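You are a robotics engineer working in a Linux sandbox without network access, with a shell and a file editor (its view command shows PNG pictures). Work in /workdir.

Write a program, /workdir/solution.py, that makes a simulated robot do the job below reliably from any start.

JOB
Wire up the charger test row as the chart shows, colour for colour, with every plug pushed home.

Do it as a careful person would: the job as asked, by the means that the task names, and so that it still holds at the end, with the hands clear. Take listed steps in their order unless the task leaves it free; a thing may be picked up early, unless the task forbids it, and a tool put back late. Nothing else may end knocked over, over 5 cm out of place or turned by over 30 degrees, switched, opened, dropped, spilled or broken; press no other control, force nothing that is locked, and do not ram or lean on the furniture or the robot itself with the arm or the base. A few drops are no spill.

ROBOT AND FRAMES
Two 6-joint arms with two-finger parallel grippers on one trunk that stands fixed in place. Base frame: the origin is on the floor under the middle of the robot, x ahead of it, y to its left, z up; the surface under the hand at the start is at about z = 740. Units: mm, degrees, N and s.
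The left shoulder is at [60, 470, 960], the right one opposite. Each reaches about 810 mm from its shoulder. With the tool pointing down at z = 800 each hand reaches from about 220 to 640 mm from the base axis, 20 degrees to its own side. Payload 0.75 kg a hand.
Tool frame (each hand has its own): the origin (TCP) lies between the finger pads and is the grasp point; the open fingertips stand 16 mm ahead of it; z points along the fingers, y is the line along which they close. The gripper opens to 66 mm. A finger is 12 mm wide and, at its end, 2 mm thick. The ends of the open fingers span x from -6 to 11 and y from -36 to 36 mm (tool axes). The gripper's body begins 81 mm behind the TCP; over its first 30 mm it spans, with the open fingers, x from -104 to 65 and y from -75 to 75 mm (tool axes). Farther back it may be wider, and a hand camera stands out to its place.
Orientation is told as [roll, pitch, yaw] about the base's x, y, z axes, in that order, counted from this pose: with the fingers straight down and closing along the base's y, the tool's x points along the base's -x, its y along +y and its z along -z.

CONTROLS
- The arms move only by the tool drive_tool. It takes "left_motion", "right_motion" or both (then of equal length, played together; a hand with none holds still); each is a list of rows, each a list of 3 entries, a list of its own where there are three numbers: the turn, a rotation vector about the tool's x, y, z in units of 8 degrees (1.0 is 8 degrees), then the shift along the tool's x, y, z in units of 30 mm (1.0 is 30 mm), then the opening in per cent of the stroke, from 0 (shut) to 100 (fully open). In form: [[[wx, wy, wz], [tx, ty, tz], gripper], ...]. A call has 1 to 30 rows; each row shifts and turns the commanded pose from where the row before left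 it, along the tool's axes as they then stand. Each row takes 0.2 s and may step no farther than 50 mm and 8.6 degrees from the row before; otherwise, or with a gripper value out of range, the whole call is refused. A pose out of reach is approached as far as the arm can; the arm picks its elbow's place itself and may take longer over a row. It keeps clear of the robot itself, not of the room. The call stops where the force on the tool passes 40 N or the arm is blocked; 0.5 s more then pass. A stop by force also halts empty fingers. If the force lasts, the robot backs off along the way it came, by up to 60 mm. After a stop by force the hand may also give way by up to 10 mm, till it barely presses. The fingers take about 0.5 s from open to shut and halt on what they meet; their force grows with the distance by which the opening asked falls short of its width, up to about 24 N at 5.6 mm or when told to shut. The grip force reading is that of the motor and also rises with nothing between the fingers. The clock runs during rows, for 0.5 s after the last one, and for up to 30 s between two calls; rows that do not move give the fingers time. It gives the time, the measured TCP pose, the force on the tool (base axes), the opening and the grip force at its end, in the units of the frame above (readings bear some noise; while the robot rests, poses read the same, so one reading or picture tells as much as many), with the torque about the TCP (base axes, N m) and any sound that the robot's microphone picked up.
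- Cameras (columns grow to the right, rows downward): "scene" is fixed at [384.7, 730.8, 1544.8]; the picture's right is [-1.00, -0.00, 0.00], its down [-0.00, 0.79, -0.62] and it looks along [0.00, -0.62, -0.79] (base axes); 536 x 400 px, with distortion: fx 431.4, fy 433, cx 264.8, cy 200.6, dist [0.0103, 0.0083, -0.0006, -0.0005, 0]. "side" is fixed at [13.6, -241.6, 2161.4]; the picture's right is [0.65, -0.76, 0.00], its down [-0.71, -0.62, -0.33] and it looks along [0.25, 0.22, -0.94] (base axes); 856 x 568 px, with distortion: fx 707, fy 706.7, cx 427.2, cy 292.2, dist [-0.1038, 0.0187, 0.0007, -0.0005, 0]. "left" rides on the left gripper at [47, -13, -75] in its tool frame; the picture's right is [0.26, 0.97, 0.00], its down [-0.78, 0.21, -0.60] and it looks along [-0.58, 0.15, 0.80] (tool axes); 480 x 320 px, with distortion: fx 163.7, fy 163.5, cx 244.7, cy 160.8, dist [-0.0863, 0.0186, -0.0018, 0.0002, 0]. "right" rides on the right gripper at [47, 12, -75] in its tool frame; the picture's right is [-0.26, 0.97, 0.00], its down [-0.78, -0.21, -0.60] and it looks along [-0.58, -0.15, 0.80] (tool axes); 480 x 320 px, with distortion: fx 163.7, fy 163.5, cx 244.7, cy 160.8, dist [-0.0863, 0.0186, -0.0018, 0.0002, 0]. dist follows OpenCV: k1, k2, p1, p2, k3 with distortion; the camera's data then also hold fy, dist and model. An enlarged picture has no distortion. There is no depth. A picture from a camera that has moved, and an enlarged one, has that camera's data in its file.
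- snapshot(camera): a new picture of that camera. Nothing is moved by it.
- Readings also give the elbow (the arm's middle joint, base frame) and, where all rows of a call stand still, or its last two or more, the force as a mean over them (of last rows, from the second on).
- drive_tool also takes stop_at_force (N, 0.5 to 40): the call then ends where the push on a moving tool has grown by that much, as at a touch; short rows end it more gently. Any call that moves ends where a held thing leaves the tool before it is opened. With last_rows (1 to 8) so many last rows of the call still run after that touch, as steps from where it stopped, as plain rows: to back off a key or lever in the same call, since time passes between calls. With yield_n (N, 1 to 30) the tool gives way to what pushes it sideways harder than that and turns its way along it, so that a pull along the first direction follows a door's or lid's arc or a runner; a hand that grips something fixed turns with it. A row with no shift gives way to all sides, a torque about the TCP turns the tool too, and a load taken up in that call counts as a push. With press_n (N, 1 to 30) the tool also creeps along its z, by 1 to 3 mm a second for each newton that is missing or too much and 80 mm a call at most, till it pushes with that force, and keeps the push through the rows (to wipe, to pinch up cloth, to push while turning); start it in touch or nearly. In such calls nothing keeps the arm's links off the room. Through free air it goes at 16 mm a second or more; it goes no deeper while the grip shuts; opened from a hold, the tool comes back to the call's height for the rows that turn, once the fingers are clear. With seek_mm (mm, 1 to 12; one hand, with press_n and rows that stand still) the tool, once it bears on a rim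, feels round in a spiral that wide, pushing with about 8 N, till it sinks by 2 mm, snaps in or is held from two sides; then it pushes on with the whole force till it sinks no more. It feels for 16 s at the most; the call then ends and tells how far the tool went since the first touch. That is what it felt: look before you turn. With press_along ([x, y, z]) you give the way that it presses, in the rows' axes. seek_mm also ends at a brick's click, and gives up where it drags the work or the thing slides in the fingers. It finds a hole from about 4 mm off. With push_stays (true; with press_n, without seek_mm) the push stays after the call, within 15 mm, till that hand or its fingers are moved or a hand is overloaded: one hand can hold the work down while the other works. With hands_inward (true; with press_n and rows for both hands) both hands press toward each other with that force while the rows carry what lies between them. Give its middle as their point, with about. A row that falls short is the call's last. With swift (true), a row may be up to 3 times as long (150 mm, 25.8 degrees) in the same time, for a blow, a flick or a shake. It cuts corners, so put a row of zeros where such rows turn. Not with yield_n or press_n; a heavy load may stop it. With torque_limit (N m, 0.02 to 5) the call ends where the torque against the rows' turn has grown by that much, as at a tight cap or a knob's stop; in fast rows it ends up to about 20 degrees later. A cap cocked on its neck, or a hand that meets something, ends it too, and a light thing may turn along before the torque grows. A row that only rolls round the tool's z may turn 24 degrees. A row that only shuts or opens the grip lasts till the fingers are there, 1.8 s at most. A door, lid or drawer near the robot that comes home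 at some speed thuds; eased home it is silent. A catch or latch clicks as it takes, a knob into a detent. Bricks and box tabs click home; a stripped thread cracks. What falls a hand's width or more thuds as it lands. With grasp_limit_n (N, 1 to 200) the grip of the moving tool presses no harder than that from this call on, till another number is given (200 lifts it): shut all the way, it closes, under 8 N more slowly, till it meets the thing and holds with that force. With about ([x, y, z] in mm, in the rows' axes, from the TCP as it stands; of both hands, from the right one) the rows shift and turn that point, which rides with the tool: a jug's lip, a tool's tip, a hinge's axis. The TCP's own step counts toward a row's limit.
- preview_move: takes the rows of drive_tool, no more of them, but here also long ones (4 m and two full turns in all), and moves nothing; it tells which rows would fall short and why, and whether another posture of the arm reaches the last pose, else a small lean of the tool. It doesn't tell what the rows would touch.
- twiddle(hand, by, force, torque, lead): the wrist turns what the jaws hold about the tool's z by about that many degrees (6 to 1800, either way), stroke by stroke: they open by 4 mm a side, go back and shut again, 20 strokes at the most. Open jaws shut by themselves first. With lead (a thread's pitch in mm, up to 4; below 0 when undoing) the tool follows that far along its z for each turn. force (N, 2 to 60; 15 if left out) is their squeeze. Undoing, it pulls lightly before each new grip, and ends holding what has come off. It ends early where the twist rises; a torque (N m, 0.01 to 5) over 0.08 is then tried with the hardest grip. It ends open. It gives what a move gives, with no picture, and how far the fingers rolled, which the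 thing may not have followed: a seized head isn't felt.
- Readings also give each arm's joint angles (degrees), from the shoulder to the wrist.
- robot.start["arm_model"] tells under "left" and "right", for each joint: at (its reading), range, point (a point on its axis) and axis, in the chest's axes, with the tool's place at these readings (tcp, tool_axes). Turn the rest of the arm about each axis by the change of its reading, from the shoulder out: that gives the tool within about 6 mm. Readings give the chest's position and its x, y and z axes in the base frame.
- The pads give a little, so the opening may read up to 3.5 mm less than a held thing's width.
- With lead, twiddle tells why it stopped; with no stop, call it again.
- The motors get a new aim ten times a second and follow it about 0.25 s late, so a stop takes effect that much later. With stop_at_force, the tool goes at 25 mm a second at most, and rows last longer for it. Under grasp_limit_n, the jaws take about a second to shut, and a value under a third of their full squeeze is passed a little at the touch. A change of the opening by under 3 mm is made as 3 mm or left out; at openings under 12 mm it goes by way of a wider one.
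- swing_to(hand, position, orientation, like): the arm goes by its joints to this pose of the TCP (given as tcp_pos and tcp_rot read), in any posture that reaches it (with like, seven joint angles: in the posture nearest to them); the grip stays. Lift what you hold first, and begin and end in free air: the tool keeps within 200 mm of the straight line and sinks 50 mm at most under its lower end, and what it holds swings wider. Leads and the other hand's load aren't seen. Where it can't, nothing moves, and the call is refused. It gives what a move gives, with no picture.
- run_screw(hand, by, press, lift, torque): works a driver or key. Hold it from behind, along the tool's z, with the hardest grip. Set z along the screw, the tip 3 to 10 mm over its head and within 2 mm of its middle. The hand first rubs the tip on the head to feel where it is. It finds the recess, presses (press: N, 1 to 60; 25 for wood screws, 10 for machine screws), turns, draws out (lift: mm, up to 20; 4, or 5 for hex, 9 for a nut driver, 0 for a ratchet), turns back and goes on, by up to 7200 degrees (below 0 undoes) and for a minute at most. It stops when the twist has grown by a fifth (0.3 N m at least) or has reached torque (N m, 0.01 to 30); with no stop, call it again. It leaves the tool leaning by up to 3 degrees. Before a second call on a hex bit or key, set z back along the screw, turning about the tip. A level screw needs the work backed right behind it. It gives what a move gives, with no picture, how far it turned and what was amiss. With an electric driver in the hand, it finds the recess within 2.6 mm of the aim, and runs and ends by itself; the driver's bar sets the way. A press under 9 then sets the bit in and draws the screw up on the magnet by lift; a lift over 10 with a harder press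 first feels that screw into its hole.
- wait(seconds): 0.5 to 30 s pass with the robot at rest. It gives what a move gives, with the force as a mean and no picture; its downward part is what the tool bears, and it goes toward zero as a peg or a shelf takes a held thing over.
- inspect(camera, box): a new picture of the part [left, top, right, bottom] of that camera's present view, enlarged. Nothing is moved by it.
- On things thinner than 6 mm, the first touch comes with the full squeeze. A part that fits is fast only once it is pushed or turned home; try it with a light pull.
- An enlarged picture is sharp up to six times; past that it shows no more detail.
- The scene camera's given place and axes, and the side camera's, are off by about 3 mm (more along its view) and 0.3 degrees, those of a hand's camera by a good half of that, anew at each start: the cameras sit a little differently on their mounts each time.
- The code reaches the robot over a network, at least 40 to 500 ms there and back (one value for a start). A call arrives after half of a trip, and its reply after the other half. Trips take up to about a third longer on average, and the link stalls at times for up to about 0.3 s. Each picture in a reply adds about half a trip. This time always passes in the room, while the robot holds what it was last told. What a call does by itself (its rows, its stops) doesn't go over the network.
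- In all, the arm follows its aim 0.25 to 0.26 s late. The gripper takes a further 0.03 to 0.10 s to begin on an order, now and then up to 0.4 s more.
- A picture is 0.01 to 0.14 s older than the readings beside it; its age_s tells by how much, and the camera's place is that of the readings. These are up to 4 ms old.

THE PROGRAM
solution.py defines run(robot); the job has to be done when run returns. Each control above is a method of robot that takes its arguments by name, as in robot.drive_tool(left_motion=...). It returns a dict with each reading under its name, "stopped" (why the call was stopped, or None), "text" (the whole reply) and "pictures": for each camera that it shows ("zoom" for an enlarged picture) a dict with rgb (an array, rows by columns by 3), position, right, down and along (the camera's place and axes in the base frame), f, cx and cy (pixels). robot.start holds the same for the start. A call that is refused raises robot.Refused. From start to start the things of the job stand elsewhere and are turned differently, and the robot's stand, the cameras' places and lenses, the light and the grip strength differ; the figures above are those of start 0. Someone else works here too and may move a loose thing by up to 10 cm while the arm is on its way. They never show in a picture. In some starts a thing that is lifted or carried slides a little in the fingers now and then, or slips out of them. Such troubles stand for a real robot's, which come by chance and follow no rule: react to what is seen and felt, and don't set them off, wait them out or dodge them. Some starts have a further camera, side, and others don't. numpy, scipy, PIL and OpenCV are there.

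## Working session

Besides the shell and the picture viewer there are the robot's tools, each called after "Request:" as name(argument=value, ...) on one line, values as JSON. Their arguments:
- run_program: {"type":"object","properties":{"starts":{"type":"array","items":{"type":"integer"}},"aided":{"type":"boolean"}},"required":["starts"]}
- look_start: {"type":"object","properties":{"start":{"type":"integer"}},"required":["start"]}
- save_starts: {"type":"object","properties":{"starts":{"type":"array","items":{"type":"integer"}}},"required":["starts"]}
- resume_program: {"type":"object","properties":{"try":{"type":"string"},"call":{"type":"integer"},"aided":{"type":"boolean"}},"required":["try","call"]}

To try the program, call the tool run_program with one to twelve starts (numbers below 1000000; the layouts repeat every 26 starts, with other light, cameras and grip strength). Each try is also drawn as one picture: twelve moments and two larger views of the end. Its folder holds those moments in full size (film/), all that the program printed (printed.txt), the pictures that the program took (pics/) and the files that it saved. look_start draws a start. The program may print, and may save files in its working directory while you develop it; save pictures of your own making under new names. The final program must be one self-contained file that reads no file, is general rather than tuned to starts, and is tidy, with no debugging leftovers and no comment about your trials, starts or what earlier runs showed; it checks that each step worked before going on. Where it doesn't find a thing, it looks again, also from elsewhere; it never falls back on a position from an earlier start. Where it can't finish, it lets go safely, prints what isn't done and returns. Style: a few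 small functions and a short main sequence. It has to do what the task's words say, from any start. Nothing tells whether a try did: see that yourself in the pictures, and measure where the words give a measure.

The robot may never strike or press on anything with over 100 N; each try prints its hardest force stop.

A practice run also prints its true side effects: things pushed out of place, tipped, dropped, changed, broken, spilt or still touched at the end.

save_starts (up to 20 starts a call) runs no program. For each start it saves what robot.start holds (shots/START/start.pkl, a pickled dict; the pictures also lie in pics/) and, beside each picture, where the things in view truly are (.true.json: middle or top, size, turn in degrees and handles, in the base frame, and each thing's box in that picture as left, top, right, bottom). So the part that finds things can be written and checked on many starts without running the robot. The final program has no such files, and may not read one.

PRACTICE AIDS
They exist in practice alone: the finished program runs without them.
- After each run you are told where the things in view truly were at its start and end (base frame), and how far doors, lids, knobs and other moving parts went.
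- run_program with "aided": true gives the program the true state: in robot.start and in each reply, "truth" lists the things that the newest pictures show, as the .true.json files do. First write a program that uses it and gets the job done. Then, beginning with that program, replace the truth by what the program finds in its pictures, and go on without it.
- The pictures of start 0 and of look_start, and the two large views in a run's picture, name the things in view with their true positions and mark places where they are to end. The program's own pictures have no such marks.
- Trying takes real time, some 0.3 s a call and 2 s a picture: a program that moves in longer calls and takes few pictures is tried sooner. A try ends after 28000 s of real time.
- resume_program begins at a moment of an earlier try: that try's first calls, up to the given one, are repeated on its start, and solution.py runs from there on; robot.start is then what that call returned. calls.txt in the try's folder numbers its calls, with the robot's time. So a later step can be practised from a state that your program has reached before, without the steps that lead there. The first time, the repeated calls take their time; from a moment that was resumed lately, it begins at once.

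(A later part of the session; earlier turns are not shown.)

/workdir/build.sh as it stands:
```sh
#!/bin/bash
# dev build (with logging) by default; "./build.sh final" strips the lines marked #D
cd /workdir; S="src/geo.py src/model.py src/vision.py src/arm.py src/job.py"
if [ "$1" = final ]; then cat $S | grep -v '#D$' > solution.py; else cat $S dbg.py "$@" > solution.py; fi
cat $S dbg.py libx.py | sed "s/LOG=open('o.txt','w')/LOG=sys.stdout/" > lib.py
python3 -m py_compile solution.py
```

```bash
cd /workdir && sed -n 1,290p src/job.py
```

```text
# ---------------------------------------------------------------- planning

MOST_TRIES = 12                                     # for one socket
Way = namedtuple('Way', 'cost kind arm held')       # held is the pose of what is taken in the tool's frame
NO_WAY = Way(np.inf, None, None, None)


def cheapest(ways):
    return min([NO_WAY, *ways], key=lambda way: way.cost)


def jaws(colour):
    """The opening with which the fingers come down around a plug."""
    return 2 * half_size(colour)[1] + 11


@lru_cache(None)
def hold(tilt, roll=0, along=-1, depth=4.8, yaw=0):
    """A plug's pose in the tool's frame: the hand leans back by tilt and aside by roll,
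    and its fingertips reach depth below the plug's axis."""
    axes = euler(roll, 0, yaw) @ euler(0, -tilt, 0) @ FINGERS_DOWN
    lowest = (corners((-6.2, -12, 16.3), (6.2, 12, 16.3)) @ axes.T)[:, 2].min()
    return inverse(pose(along * X - axes[:, 2] * (lowest + depth) / axes[2, 2], axes))


def squared(held):
    """A held plug's pose once the pads have centred it and set it parallel to themselves."""
    side = np.sign(held[1, 1]) * Y
    ahead = unit(held[:3, 0] * [1, 0, 1])
    return pose(held[:3, 3] * [1, 0, 1], np.transpose([ahead, side, np.cross(ahead, side)]))


class Cell:
    """The robot and what is known of its workplace."""

    def __init__(self, robot, row):
        self.calibration = Calibration(row)
        self.arms = [Arm(robot, side, self.calibration) for side in ('left', 'right')]
        self.bench = Bench(row)
        self.wired = set()
        self.tries = Counter()
        self.active = None

    @property
    def row(self):
        return self.arms[0].errors[0]

    @property
    def obstacles(self):
        return BOXES + [(socket - np.array([42, 9, 7]), socket + np.array([0, 9, 7])) for socket in self.wired]

    def open_sockets(self, colour):
        return [socket for socket in CHART[colour] if socket not in self.wired]

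    def room(self, T, opening):
        """The gap between the fixed things and the hand at a pose or on its way down to it."""
        points = apply(T, hand_points(opening))
        low = points[points[:, 2] < 100]
        near = low[low[:, 0] > -60]
        return min(apply(self.row, low)[:, 0].min(initial=np.inf) - STAND[1][0],
                   points[hand_points(opening)[:, 2] < -10, 2].min() - 6,
                   *(gap_to(near, *box) for box in self.obstacles))

    def effort(self, arm, T, opening, margin=4.0):
        """The cost of bringing a hand down to a pose: infinite if it can't get there."""
        cost = arm.strain(T) + 0.3 * arm.strain(raised(T, 70))
        room = self.room(T, opening) if cost < np.inf else 0
        return cost + max(0, margin + 4 - room) / 6 if room > margin else np.inf

    def park(self, arm):
        side = 1 if arm.side == 'left' else -1
        arm.travel(inverse(self.row) @ pose([330, side * 440, BENCH_HEIGHT + 240], FINGERS_DOWN))

    def use(self, arm):
        """Give one arm the room over the bench."""
        if self.active not in (None, arm):
            self.park(self.active)
        self.active = arm
        return arm

    def note(self, view):
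        self.bench.paint(view, self.row, self.obstacles)


def best_roll(cell, arm, held, colour, socket):
    """Cost and roll of the easiest way to push a held plug into its socket."""
    width = 2 * half_size(colour)[1]
    return min((cell.effort(arm, seated(socket, roll) @ inverse(held), width + 4, margin=0.5) + abs(roll) / 30, roll)
               for roll in ((0,) if colour in USB else (0, -12, 12, -24, 24)))


def insertions(cell, colour, socket):
    """The hands and holds with which a socket can be served, if not far worse than the best."""
    ways = [Way(best_roll(cell, arm, hold(tilt), colour, socket)[0] + abs(tilt - 33) / 25, 'insert', arm, hold(tilt))
            for arm in cell.arms for tilt in range(20, 51, 5)]
    return [way for way in ways if way.cost < cheapest(ways).cost + 1.2]


def direct_way(cell, colour, plug, ways):
    return cheapest(way._replace(cost=way.cost + 0.5 * cell.effort(way.arm, plug @ inverse(way.held), jaws(colour)))
                    for way in ways)


def staging_way(cell, colour, plug):
    """The easiest grasp of any kind. Among other leads the fingertips stay above their cords."""
    along = min((-1, -7, 6), key=lambda along: cell.bench.clutter(colour, plug, along) + abs(along + 1) / 150)
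    depth = 1.5 if cell.bench.clutter(colour, plug, along) > 0.03 else 4.8
    ways = []
    for arm, tilt, roll, yaw in product(cell.arms, (5, 20, 35), (0, -12, 12, -22, 22), (0, 180)):
        held = hold(tilt, roll, along, max(depth, min(5.5, abs(roll) / 4)), yaw)
        cost = cell.effort(arm, plug @ inverse(held), jaws(colour)) + abs(roll) / 15 + yaw / 120 + abs(tilt - 20) / 60
        ways.append(Way(cost, 'stage', arm, held))
    return cheapest(ways)


def plan(cell, colour, plug, socket):
    way = NO_WAY
    if cell.bench.clutter(colour, plug) < 0.04 + 0.02 * cell.tries[socket]:
        way = direct_way(cell, colour, plug, insertions(cell, colour, socket))
    return way if way.kind else staging_way(cell, colour, plug)


def tugging_way(cell, colour, point):
    """A way to pinch a lead's cord near a point, and the piece of cord that it is for."""
    ends = set(CHART[colour]) & cell.wired
    pieces = [(distance(piece[:3, 3], point) / 50 + 20 * cell.bench.clutter(colour, piece), piece)
              for piece in cell.bench.cord_pieces(colour) if all(distance(piece[:3, 3], end) > 130 for end in ends)]
    best = NO_WAY, None
    for cost, piece in sorted(pieces, key=lambda option: option[0]):
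        for arm, tilt, roll, yaw in product(cell.arms, (3, 20), (0, -14, 14), (0, 180)) if cost < best[0].cost else ():
            held = hold(tilt, roll, 0, CORD, yaw)
            total = cost + cell.effort(arm, piece @ inverse(held), 16) + abs(roll) / 10 + tilt / 40
            if total < best[0].cost:
                best = Way(total, 'tug', arm, held), piece
    return best


def staging_spot(cell, arm, held, colour, plug, socket):
    """A free place within the lead's reach from which the plug can go straight to its socket."""
    places = np.array(list(product(range(-240, -90, 20), range(-440, 441, 20), range(-90, 91, 30))), float)
    crowd = cell.bench.shares(cell.bench.foreign(colour), places, np.linspace(-24, 28, 14), np.linspace(-30, 30, 16))
    costs = (25 * crowd + np.linalg.norm(places[:, :2] - plug[:2, 3], axis=1) / 200
             + np.linalg.norm(places[:, :2] - socket[:2], axis=1) / 300
             + abs(wrapped(places[:, 2] - heading(plug))) / 120 + abs(places[:, 2]) / 200)
    for end in set(CHART[colour]) & cell.wired:
        leash = max(distance(end, plug[:3, 3]) - 20, distance(end, socket) + 90)
        costs[np.linalg.norm(places[:, :2] - end[:2], axis=1) > leash] += 100
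    ways = insertions(cell, colour, socket)
    for x, y, yaw in places[np.argsort(costs)[:1500]]:
        spot = lying(x, y, yaw)
        if cell.effort(arm, spot @ inverse(held), jaws(colour), margin=8) < 1.5 and all(
                direct_way(cell, colour, lying(x, y, yaw + off), ways).cost < cheapest(ways).cost + 1.5 for off in (-20, 20)):
            return spot
    return lying(np.clip(plug[0, 3], -220, -120), plug[1, 3], heading(plug))


def awkwardness(cell, colour, plug):
    """Low for plugs that lie free and near the row, where wired leads would later cover them."""
    hemmed = plug[0, 3] > -32 and abs(plug[1, 3]) < 400 or (cell.row @ plug)[0, 3] < STAND[1][0] + 40
    return 15 * cell.bench.clutter(colour, plug) - min(plug[0, 3], -30) / 100 + 2.5 * hemmed


def next_job(cell):
    """The colour, socket and plug (None if it is not on the map) to go on with. Begun leads go first."""
    options = []
    for colour in LEADS:
        sockets = cell.open_sockets(colour)
        plugs = cell.bench.plugs(colour)[:len(sockets)] if sockets else []
        choices = [(2.0, socket, None) for socket in sockets if not plugs]
        for plug in plugs:
            is_left = plug[1, 3] > np.mean([other[1, 3] for other in plugs]) if len(plugs) > 1 else plug[1, 0] > 0
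            socket = sockets[0 if is_left else -1]
            choices.append((awkwardness(cell, colour, plug) + distance(plug[:3, 3], socket) / 500, socket, plug))
        options += [(cost + 3 * len(sockets) + 0.7 * (colour in USB) + 1.5 * max(0, cell.tries[socket] - 2),
                     colour, socket, plug) for cost, socket, plug in choices if cell.tries[socket] < MOST_TRIES]
    return min(options, key=lambda option: option[0])[1:] if options else None


# ---------------------------------------------------------------- looking

def locate_row(robot):
    """The row's pose in the base frame, from the fixed camera that shows it best."""
    found = []
    for camera in ('scene', 'side'):
        if camera in robot.start['pictures'] and not any(score > 1.0 for score, _ in found):
            height, width = robot.start['pictures'][camera]['rgb'].shape[:2]
            found.append(find_row(View(robot.inspect(camera=camera, box=[0, 0, width, height])['pictures']['zoom'])))
    log('row', [(f[0], pp(f[1])) for f in found])  #D
    return max(found, key=lambda match: match[0])[1]


def calibrate(cell):
    """Show each hand's camera the row from several sides."""
    for arm in cell.arms:
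        cell.park(arm)
    for arm, side in zip(cell.arms, (1, -1)):
        sound = 0
        for x, y, tilt, yaw in ((-110, 280, 5, 0), (-110, 170, 30, -20), (-120, 330, 25, -60), (-130, 220, 20, 50),
                                (-150, 250, 15, 20), (-140, 360, 10, -30), (-160, 140, 25, 0)):
            T = pose([x, side * y, 125], euler(0, -tilt, side * yaw) @ FINGERS_DOWN)
            if sound < 4 and arm.strain(T) < np.inf:
                cell.use(arm).travel(T)
                view = arm.look(balance=True)
                fit = cell.calibration.update(arm, view, span=(7, 3, 2, 2)[sound])
                sound += fit is not None
                log('cal', arm.side, fit and (fit.found, round(fit.share, 2)), arm.errors[1], pp(cell.row))  #D


def overlook(cell, point, zoom, height=290):
    """Look at a point from above, with the hand that gets there more easily, and note what lies there."""
    views = []
    for arm, tilt, aside in product(cell.arms, (5, -10, 20, -25), (0, 0.3, -0.2)):
        sight = np.array([-np.tan(np.radians(tilt + 7)), aside if arm.side == 'left' else -aside, 1])
        camera, axes = point + height * sight, euler(0, -tilt, 0) @ FINGERS_DOWN
        T = pose(camera - axes @ arm.camera[:3, 3], axes)
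        blocked = hidden(point[None] - 12 * X, unit(sight)[None], cell.row, BOXES)[0] or camera[0] > -10
        views.append((arm.strain(T) + 5 * blocked + 3 * abs(aside) + abs(tilt - 5) / 30 + 0.5 * (arm is not cell.active), arm, T))
    _, arm, T = min(views, key=lambda view: view[0])
    cell.use(arm).grip = 66.0
    arm.travel(T)
    view = arm.look(point, zoom, balance=True)
    cell.calibration.update(arm, view)
    cell.note(view)
    cell.bench.stale[cell.bench.within(point, 30)] = False
    rec_view(arm, view, ('survey', point)); log('  look', point, arm.side); show(view, 'survey', row=True)  #D
    return view


def survey(cell, colour=None):
    """Look over the bench: all of it, or until a plug of this colour turns up."""
    while not (colour and cell.bench.plugs(colour)):
        point = cell.bench.stalest(colour)
        if point is None:
            break
        overlook(cell, point, 1.7)


def sight_plug(view, colour, plug, reach):
    """A lying plug's level pose as its outline in a view gives it, or None."""
    fit = fit_plug(view, colour, inverse(view.pose) @ plug, spread([reach, reach, 2], [5, 5, 2 * reach]), reach)
    seen = view.pose @ fit.pose
    log('  sight', colour, pp(seen), fit.found, round(fit.share, 2), 'moved', seen[:3, 3] - plug[:3, 3])  #D
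    show(view, 'sight_' + colour, plug=(colour, fit.pose))  #D
    return lying(*seen[:2, 3], heading(seen), max(seen[2, 3], 6)) if fit.found > 12 and fit.share > 0.45 else None


def look_closely(cell, way, target, opening):
    """A picture of a place from where the hand will come down on it."""
    arm = cell.use(way.arm)
    arm.grip = opening
    arm.travel(raised(target @ inverse(way.held), 75))
    view = arm.look(target[:3, 3], 2.2, balance=True)
    cell.note(view)
    rec_view(arm, view, ('close', target))  #D
    return view


def examine(cell, way, colour, plug):
    """Look at a plug again. Gives its pose, or None if there is none."""
    view = look_closely(cell, way, plug, jaws(colour)) if way.kind else overlook(cell, plug[:3, 3], 3.0)
    near = [other for other in cell.bench.plugs(colour) if distance(other[:3, 3], plug[:3, 3]) < 25]
    seen = sight_plug(view, colour, near[0] if near else plug, 5)
    if near and seen is None:
        cell.bench.mistaken.append((colour, near[0][:3, 3]))
    return seen


def sight_held(arm, colour, held, slack):
    """A picture of the plug in the fingers, and its pose there: None if it is not as it should be."""
    view = arm.look((arm.tool @ held)[:3, 3] + 8 * X, 4)
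    rec_view(arm, view, ('held', colour, held, slack))  #D
    fit = fit_plug(view, colour, inverse(arm.camera) @ squared(held), spread([slack, 1.5, slack], [1, 2 * slack, 1]), slack)
    view.hide(apply(fit.pose, corners(-half_size(colour), half_size(colour))), 2)
    log('  held', colour, pp(arm.camera @ fit.pose), fit.found, round(fit.share, 2), 'moved', between(held, arm.camera @ fit.pose) * [1, 1, 1, 57, 57, 57])  #D
    view.plug = (colour, fit.pose)  #D
    return view, arm.camera @ fit.pose if fit.found >= 8 and fit.share > 0.35 else None


def gaps_at(cell, sockets):
    """How far the plugs in neighbouring sockets stand out: infinite where there is none."""
    view = overlook(cell, np.mean(sockets, axis=0) - 22 * X, 2.2, height=200)
    rec_view(cell.active, view, ('check', sockets))  #D
    gaps = []
    for socket in sockets:
        colour = next(colour for colour in LEADS if socket in CHART[colour])
        fits = [fit_plug(view, colour, inverse(view.pose) @ pose(-out * X) @ seated(socket), spread([3, 1, 1], [8, 1.5, 1.5]), 3)
                for out in (0, 5)]
        fit = max(fits, key=lambda fit: fit.found)
```

```bash
cd /workdir && sed -n 290,540p src/job.py
```

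```text
        fit = max(fits, key=lambda fit: fit.found)
        gaps.append(-BODY - (view.pose @ fit.pose)[0, 3] if fit.found > 12 and fit.share > 0.4 else np.inf)
        log('CHECK', colour, socket, [(f.found, round(f.share, 2), ((view.pose @ f.pose)[:3, 3] - seated(socket)[:3, 3]).round(1)) for f in fits])  #D
    return gaps


# ---------------------------------------------------------------- handling

def lower(glide, give=1.2):
    """Bring a gliding hand down onto its target or onto what is in the way. Gives how far above the target it ends."""
    free = None
    for _ in range(10):
        error = glide.error
        if error[2] < give and np.hypot(*error[:2]) < 1.5:
            break
        glide.step(-error * [1, 1, min(1, max(3, 0.55 * error[2]) / max(error[2], 1e-6))], gain=0.5)
        log('    l', glide.error, glide.push, glide.arm.force)  #D
        if free is None or glide.error[2] < error[2] - 1.5:
            free = glide.lead, glide.push[2]
        elif glide.push[2] < free[1] - 3.5 or glide.arm.force[2] > 28:
            glide.lead = free[0]
            glide.step(np.zeros(3))
            break
    log('  lowered', glide.error, glide.push)  #D
    return glide.error[2]


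def grasp(way, target, colour=None):
    """Come down around a plug or a piece of cord and shut the fingers. Gives the glide and the hold."""
    arm = way.arm
    glide = Glide(arm, 10 * Z, target @ inverse(way.held), 24 * Z)
    seen = sight_plug(arm.look(target[:3, 3], 3.5), colour, target, 3) if colour else target
    if seen is None:
        raise Setback('the plug is not where it was')
    glide.head_for(seen @ inverse(way.held))
    if lower(glide, 1.2 if colour else 0.0) > 6:
        raise Setback('something is under the fingers')
    arm.set_grip(0)
    log('  opening', arm.opening)  #D
    if arm.opening < (7 if colour else 1):
        raise Setback('the fingers are empty')
    return glide, squared(inverse(arm.tool) @ seen)


def pick(cell, way, colour, plug):
    """Take a plug and lift it. Gives its pose in the tool's frame, and whether that is sure."""
    arm = cell.use(way.arm)
    arm.grip = jaws(colour)
    _, held = grasp(way, plug, colour)
    cell.bench.disturb(colour, plug[:3, 3])
    arm.move(raised(arm.tool, 25), pose(55 * Z - 20 * plug[:3, 0]) @ arm.tool, pace=15)
    view, seen = sight_held(arm, colour, held, 2.5)
    show(view, 'lifted_' + colour, plug=view.plug)  #D
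    if seen is None or not -3 < arm.opening - 2 * half_size(colour)[1] < 0.5:
        return held, False
    sighted = inverse(arm.camera) @ seen
    cell.calibration.centre(arm, sighted[:3, 3])
    return arm.camera @ sighted, True


def let_go(arm, opening):
    """Take the strain off the hand, open it and lift it away."""
    arm.drive([arm.read], pace=4)
    arm.set_grip(min(66, opening))
    back = moved(arm.tool, np.r_[-20 * Z, np.zeros(3)])
    arm.move(back, raised(back, 45), pace=15)


def lay_down(cell, arm, held, colour, spot):
    log('  lay down', pp(spot))  #D
    lower(Glide(arm, held[:3, 3], raised(spot, 1.5) @ inverse(squared(held)), 14 * Z), give=1.5)
    let_go(arm, jaws(colour))
    view = arm.look(spot[:3, 3], 1.6, balance=True)
    cell.note(view)
    show(view, 'laid_' + colour)  #D


def tug(cell, colour, point):
    """Draw a lead out to the open middle of the bench by its cord, taking it near a point."""
    way, piece = tugging_way(cell, colour, point)
    if way.kind:
        look_closely(cell, way, piece, 16)
        way, piece = tugging_way(cell, colour, piece[:3, 3])
    if not way.kind:
        raise Setback('no piece of the cord can be reached')
    log('  tug', colour, pp(piece), way.arm.side, way.cost)  #D
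    arm = cell.use(way.arm)
    arm.grip = 16.0
    grasp(way, piece)
    cell.bench.disturb(colour, point)
    aim = np.array([-170, np.clip(np.mean(CHART[colour], axis=0)[1], piece[1, 3] - 60, piece[1, 3] + 60), CORD])
    end = pose(np.clip(aim - piece[:3, 3], -110, 110) + 8 * Z) @ arm.tool
    arm.move(raised(arm.tool, 30), raised(end, 25), end, pace=15)
    let_go(arm, 20)
    overlook(cell, (point + end[:3, 3]) / 2 * [1, 1, 0], 1.7)


def feed(glide, roll, advance, gain=0.4, slack=0.0):
    """One step toward the socket, on a ramp from below that keeps the socket in the camera's sight."""
    error = glide.error
    error = error + euler(roll, 0, 0) @ Z * np.interp(error[0] + advance, (-16, -5), (5, 0))
    error -= np.clip(error, -slack, slack)
    glide.step(np.r_[advance, -error[1:]], gain)
    log('    g', glide.error, glide.push, glide.arm.force, glide.arm.sounds)  #D


def line_up(arm, held, colour, socket, roll, offset):
    """Bring the tip up to the socket, going by a picture of both. Gives the glide and the hold."""
    goal = pose(socket + offset - TIP * X, euler(roll, 0, 0))
    glide = Glide(arm, apply(held, TIP * X), goal @ inverse(held), euler(roll, 0, 0) @ [-28, 0, -5])
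    for _ in range(12):
        feed(glide, roll, 3, gain=0.7)
        if glide.error[0] > -17:
            break
    view, seen = sight_held(arm, colour, held, 1.5)
    if seen is None:
        show(view, 'badheld_' + colour, plug=view.plug)  #D
        raise Setback('the plug has shifted in the fingers')
    fit = fit_edges(view, partial(row_outline, around=socket, radius=9), view.pose, spread(1.2, 0.05), (15, 10, 6, 3, 3), 0.2)
    shift = (fit.pose @ inverse(view.pose)) if fit.found >= 7 else np.eye(4)
    log('  socket', fit.found, round(fit.share, 2), apply(shift, socket) - socket)  #D
    view.pose = fit.pose; show(view, 'socket_' + colour, row=True, plug=view.plug)  #D
    glide.point, glide.target = apply(seen, TIP * X), apply(inverse(shift), socket + offset)
    return glide, seen


def enter(glide, roll):
    """Feed the tip in until it meets resistance. True if that is inside the socket."""
    for _ in range(20):
        depth, off = glide.error[0], np.linalg.norm(glide.error[1:])
        if depth > -1.5 or depth > -3 and off < 0.5:
            break
        feed(glide, roll, 2.2 if depth < -7 else 1.2 if depth < -3 else 0.4)
    free = glide.push[0]
    for _ in range(12):
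        feed(glide, roll, 1.5)
        if glide.push[0] - free > 2 or glide.error[0] > 5:
            break
    log('  entered', glide.error, glide.push[0] - free)  #D
    return glide.error[0] > 2.8


def press_home(glide, roll):
    """Push straight on, ever harder. True once the plug is heard to snap in.
    The joints' friction counts toward the arm's force limit, so the last of the push is made in one step."""
    arm, free = glide.arm, glide.lead
    for last_step in (4, 6, 8):
        glide.lead, start = free, (glide.slopes(arm.joints) @ free)[0]
        try:
            while 'snap' not in arm.sounds and glide.push[0] - start < 14 and glide.error[0] < 17:
                feed(glide, roll, last_step if np.linalg.norm(arm.force) > 29 else 1.5, gain=0.8, slack=0.7)
        except Setback:
            continue
        break
    return 'snap' in arm.sounds


def insert(cell, arm, held, colour, socket):
    """Carry a held plug to its socket and push it home."""
    cost, roll = best_roll(cell, arm, held, colour, socket)
    log('  insert cost', cost, 'roll', roll)  #D
    if cost == np.inf:
        raise Setback('no way to the socket with this hold')
    arm.travel(arm.above(pose(socket - (TIP + 28) * X, euler(roll, 0, 0)) @ inverse(held)), pace=25)
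    fit = cell.calibration.update(arm, arm.look())
    log('  cal', fit and (fit.found, round(fit.share, 2)), arm.joints)  #D
    arm.sounds = ''
    for offset in (0 * Z, Z, -Z, Y, -Y):
        glide, seen = line_up(arm, held, colour, socket, roll, 0.9 * offset)
        askew, held = np.degrees(np.linalg.norm(between(held, seen)[3:])), seen
        if askew < 5 and enter(glide, roll) and press_home(glide, roll):
            cell.wired.add(socket)
            log('HOME', colour, socket)  #D
            return let_go(arm, jaws(colour) - 2)
        arm.drive([arm.read], pace=4)
        arm.move(pose(-(12 + max(0, glide.error[0])) * X) @ arm.tool, pace=4)
    raise Setback('the plug does not go in')


def prepare_spot(cell, way, colour, plug, socket):
    """Choose where to lay a plug down, by a fresh look at the place."""
    for _ in range(3):
        spot = staging_spot(cell, way.arm, way.held, colour, plug, socket)
        if cell.bench.stale[cell.bench.within(spot[:3, 3], 35)].mean() < 0.2:
            break
        overlook(cell, spot[:3, 3], 1.7)


def work_on(cell, colour, socket, plug):
    """Bring a plug one step nearer to being home in its socket."""
    log('JOB', colour, socket, plug is not None and pp(plug), 'try', cell.tries[socket], 't', max(a.reply['time'] for a in cell.arms))  #D
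    if plug is None:
        survey(cell, colour)
        if not cell.bench.plugs(colour):
            cell.tries[socket] += 1
            showmap(cell)  #D
            tug(cell, colour, cell.bench.lost_end(colour))
        return
    plug = examine(cell, plan(cell, colour, plug, socket), colour, plug)
    if plug is None:
        return
    way = plan(cell, colour, plug, socket)
    log('  plan', way.kind, way.arm and way.arm.side, round(way.cost, 2), way.kind and rpyof(inverse(way.held) @ pose(axes=FINGERS_DOWN)), 'clutter', cell.bench.clutter(colour, plug))  #D
    cell.tries[socket] += 1
    if not way.kind:
        return tug(cell, colour, apply(plug, -45 * X))
    if way.kind == 'stage':
        prepare_spot(cell, way, colour, plug, socket)
    held, sure = pick(cell, way, colour, plug)
    try:
        if way.kind == 'insert' and sure:
            return insert(cell, way.arm, held, colour, socket)
    except Setback as why:
        log('  SETBACK', why)  #D
        if socket in cell.wired or way.arm.opening < 7:
            raise
    lay_down(cell, way.arm, held, colour, staging_spot(cell, way.arm, held, colour, plug, socket))


def wire_up(cell):
    for _ in range(150):
        job = next_job(cell)
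        if job is None:
            break
        try:
            work_on(cell, *job)
        except Setback as why:
            log('  SETBACK outer', why)  #D
            let_go(cell.active, cell.active.opening + 10)
        rec_save()  #D


def check_row(cell):
    for y in (*STATIONS, SUPPLY, METER):
        gaps_at(cell, [socket for ends in CHART.values() for socket in ends if abs(socket[1] - y) < 70])


def run(robot):
    record(robot)  #D
    cell = Cell(robot, locate_row(robot))
    calibrate(cell)
    survey(cell)
    showmap(cell)  #D
    wire_up(cell)
    check_row(cell)
    for arm in cell.arms:
        cell.park(arm)
    log('END', len(cell.wired), {c: cell.open_sockets(c) for c in LEADS if cell.open_sockets(c)}, 'real', time.time() - T0)  #D
    final_pictures(robot, cell); rec_save()  #D
```

```bash
cd /workdir && ./build.sh && echo ok && ls runs | tail -3
```

```text
ok
015_start37
015_start40
015_start46
```

Request:
run_program(starts=[0,1,2])

```text
start 0: the program ran to its end; ended at 1725 s after 1354 calls; force stops 21, the hardest at 40 N; side effects: none; picture: runs/016_start0/film.png
truly, at the start (base frame, mm): red lead middle [474.0, 213.0, 743.0]; red plug middle [488.0, 375.0, 746.0], turned -5.0 degrees; red plug middle [459.0, 50.0, 746.0], turned 175.0 degrees; yellow lead middle [306.0, -99.0, 743.0]; yellow plug middle [274.0, 66.0, 746.0], turned 13.0 degrees; yellow plug middle [325.0, -266.0, 746.0], turned -176.0 degrees; green lead middle [345.0, -122.0, 742.0]; green plug middle [332.0, 194.0, 746.0], turned 2.0 degrees; green plug middle [358.0, -437.0, 746.0], turned -178.0 degrees; black lead middle [440.0, -62.0, 743.0]; black plug middle [418.0, 134.0, 746.0], turned 5.0 degrees; black plug middle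 [493.0, -252.0, 746.0], turned -157.0 degrees; blue lead middle [303.0, 128.0, 742.0]; blue plug middle [340.0, 442.0, 746.0], turned -7.0 degrees; blue plug middle [267.0, -185.0, 746.0], turned 173.0 degrees; white lead middle [355.0, 158.0, 744.0]
truly, at the end (base frame, mm): red lead middle [463.0, 267.0, 758.0]; red plug middle [552.0, 319.0, 770.0], turned -96.0 degrees; red plug middle [539.0, 194.0, 774.0], turned -94.0 degrees; yellow lead middle [442.0, 89.0, 764.0]; yellow plug middle [535.0, 155.0, 774.0], turned -96.0 degrees; yellow plug middle [519.0, 4.0, 770.0], turned -99.0 degrees; green lead middle [388.0, -82.0, 752.0]; green plug middle [531.0, 115.0, 774.0], turned -95.0 degrees; green plug middle [486.0, -313.0, 770.0], turned -97.0 degrees; black lead middle [421.0, -16.0, 756.0]; black plug middle [526.0, 75.0, 774.0], turned -96.0 degrees; black plug middle [506.0, -123.0, 774.0], turned -97.0 degrees; blue lead middle [408.0, 69.0, 760.0]; blue plug middle [547.0, 265.0, 808.0], turned -96.0 degrees; blue plug middle [501.0, -163.0, 774.0], turned -97.0 degrees; white lead middle [356.0, 58.0, 748.0]

start 1: the program ran to its end; ended at 3155 s after 2343 calls; force stops 37, the hardest at 40 N; side effects: none; picture: runs/016_start1/film.png
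truly, at the start (base frame, mm): red lead middle [395.0, 172.0, 743.0]; red plug middle [397.0, 336.0, 746.0], turned 3.0 degrees; red plug middle [384.0, 9.0, 746.0], turned 176.0 degrees; yellow lead middle [303.0, -255.0, 743.0]; yellow plug middle [324.0, -88.0, 746.0], turned -13.0 degrees; yellow plug middle [288.0, -423.0, 746.0], turned 174.0 degrees; green lead middle [268.0, -107.0, 742.0]; green plug middle [281.0, 208.0, 746.0], turned -2.0 degrees; green plug middle [256.0, -423.0, 746.0], turned 178.0 degrees; black lead middle [355.0, 34.0, 743.0]; black plug middle [361.0, 231.0, 747.0], turned 6.0 degrees; black plug middle [344.0, -164.0, 746.0], turned 179.0 degrees; blue lead middle [320.0, 33.0, 742.0]; blue plug middle [318.0, 348.0, 746.0], turned 0.0 degrees; blue plug middle [323.0, -282.0, 746.0], turned -180.0 degrees; white lead middle [387.0, 244.0, 743.0]
truly, at the end (base frame, mm): red lead middle [412.0, 267.0, 758.0]; red plug middle [502.0, 318.0, 770.0], turned -94.0 degrees; red plug middle [489.0, 194.0, 774.0], turned -95.0 degrees; yellow lead middle [394.0, 80.0, 760.0]; yellow plug middle [485.0, 154.0, 774.0], turned -44.0 degrees; yellow plug middle [469.0, 2.0, 769.0], turned 154.0 degrees; green lead middle [350.0, -82.0, 751.0]; green plug middle [481.0, 115.0, 774.0], turned -97.0 degrees; green plug middle [436.0, -313.0, 770.0], turned -97.0 degrees; black lead middle [410.0, -69.0, 762.0]; black plug middle [476.0, 74.0, 774.0], turned -92.0 degrees; black plug middle [455.0, -124.0, 773.0], turned -94.0 degrees; blue lead middle [355.0, 64.0, 759.0]; blue plug middle [496.0, 265.0, 808.0], turned -95.0 degrees; blue plug middle [451.0, -163.0, 774.0], turned -96.0 degrees; white lead middle [328.0, -150.0, 757.0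]

start 2: the program ran to its end; ended at 4056 s after 2460 calls; force stops 37, the hardest at 40 N; side effects: none; picture: runs/016_start2/film.png
truly, at the start (base frame, mm): red lead middle [425.0, 189.0, 743.0]; red plug middle [472.0, 345.0, 746.0], turned -16.0 degrees; red plug middle [386.0, 31.0, 746.0], turned 169.0 degrees; yellow lead middle [260.0, -217.0, 743.0]; yellow plug middle [330.0, -64.0, 746.0], turned -25.0 degrees; yellow plug middle [190.0, -369.0, 746.0], turned 155.0 degrees; green lead middle [371.0, -4.0, 742.0]; green plug middle [419.0, 308.0, 746.0], turned -8.0 degrees; green plug middle [334.0, -318.0, 746.0], turned 172.0 degrees; black lead middle [347.0, -25.0, 743.0]; black plug middle [360.0, 173.0, 746.0], turned -4.0 degrees; black plug middle [334.0, -224.0, 746.0], turned 176.0 degrees; blue lead middle [247.0, 103.0, 742.0]; blue plug middle [282.0, 417.0, 746.0], turned -7.0 degrees; blue plug middle [212.0, -210.0, 746.0], turned 174.0 degrees; white lead middle [314.0, 165.0, 743.0]
truly, at the end (base frame, mm): red lead middle [419.0, 239.0, 755.0]; red plug middle [502.0, 319.0, 770.0], turned -96.0 degrees; red plug middle [489.0, 194.0, 774.0], turned -93.0 degrees; yellow lead middle [393.0, 86.0, 761.0]; yellow plug middle [485.0, 155.0, 774.0], turned -95.0 degrees; yellow plug middle [469.0, 2.0, 770.0], turned -94.0 degrees; green lead middle [396.0, -41.0, 750.0]; green plug middle [481.0, 115.0, 774.0], turned -96.0 degrees; green plug middle [436.0, -312.0, 769.0], turned -100.0 degrees; black lead middle [373.0, -19.0, 753.0]; black plug middle [476.0, 75.0, 774.0], turned -95.0 degrees; black plug middle [455.0, -124.0, 773.0], turned -95.0 degrees; blue lead middle [354.0, 67.0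, 760.0]; blue plug middle [496.0, 265.0, 808.0], turned -96.0 degrees; blue plug middle [451.0, -162.0, 774.0], turned -99.0 degrees; white lead middle [372.0, -123.0, 775.0]
```

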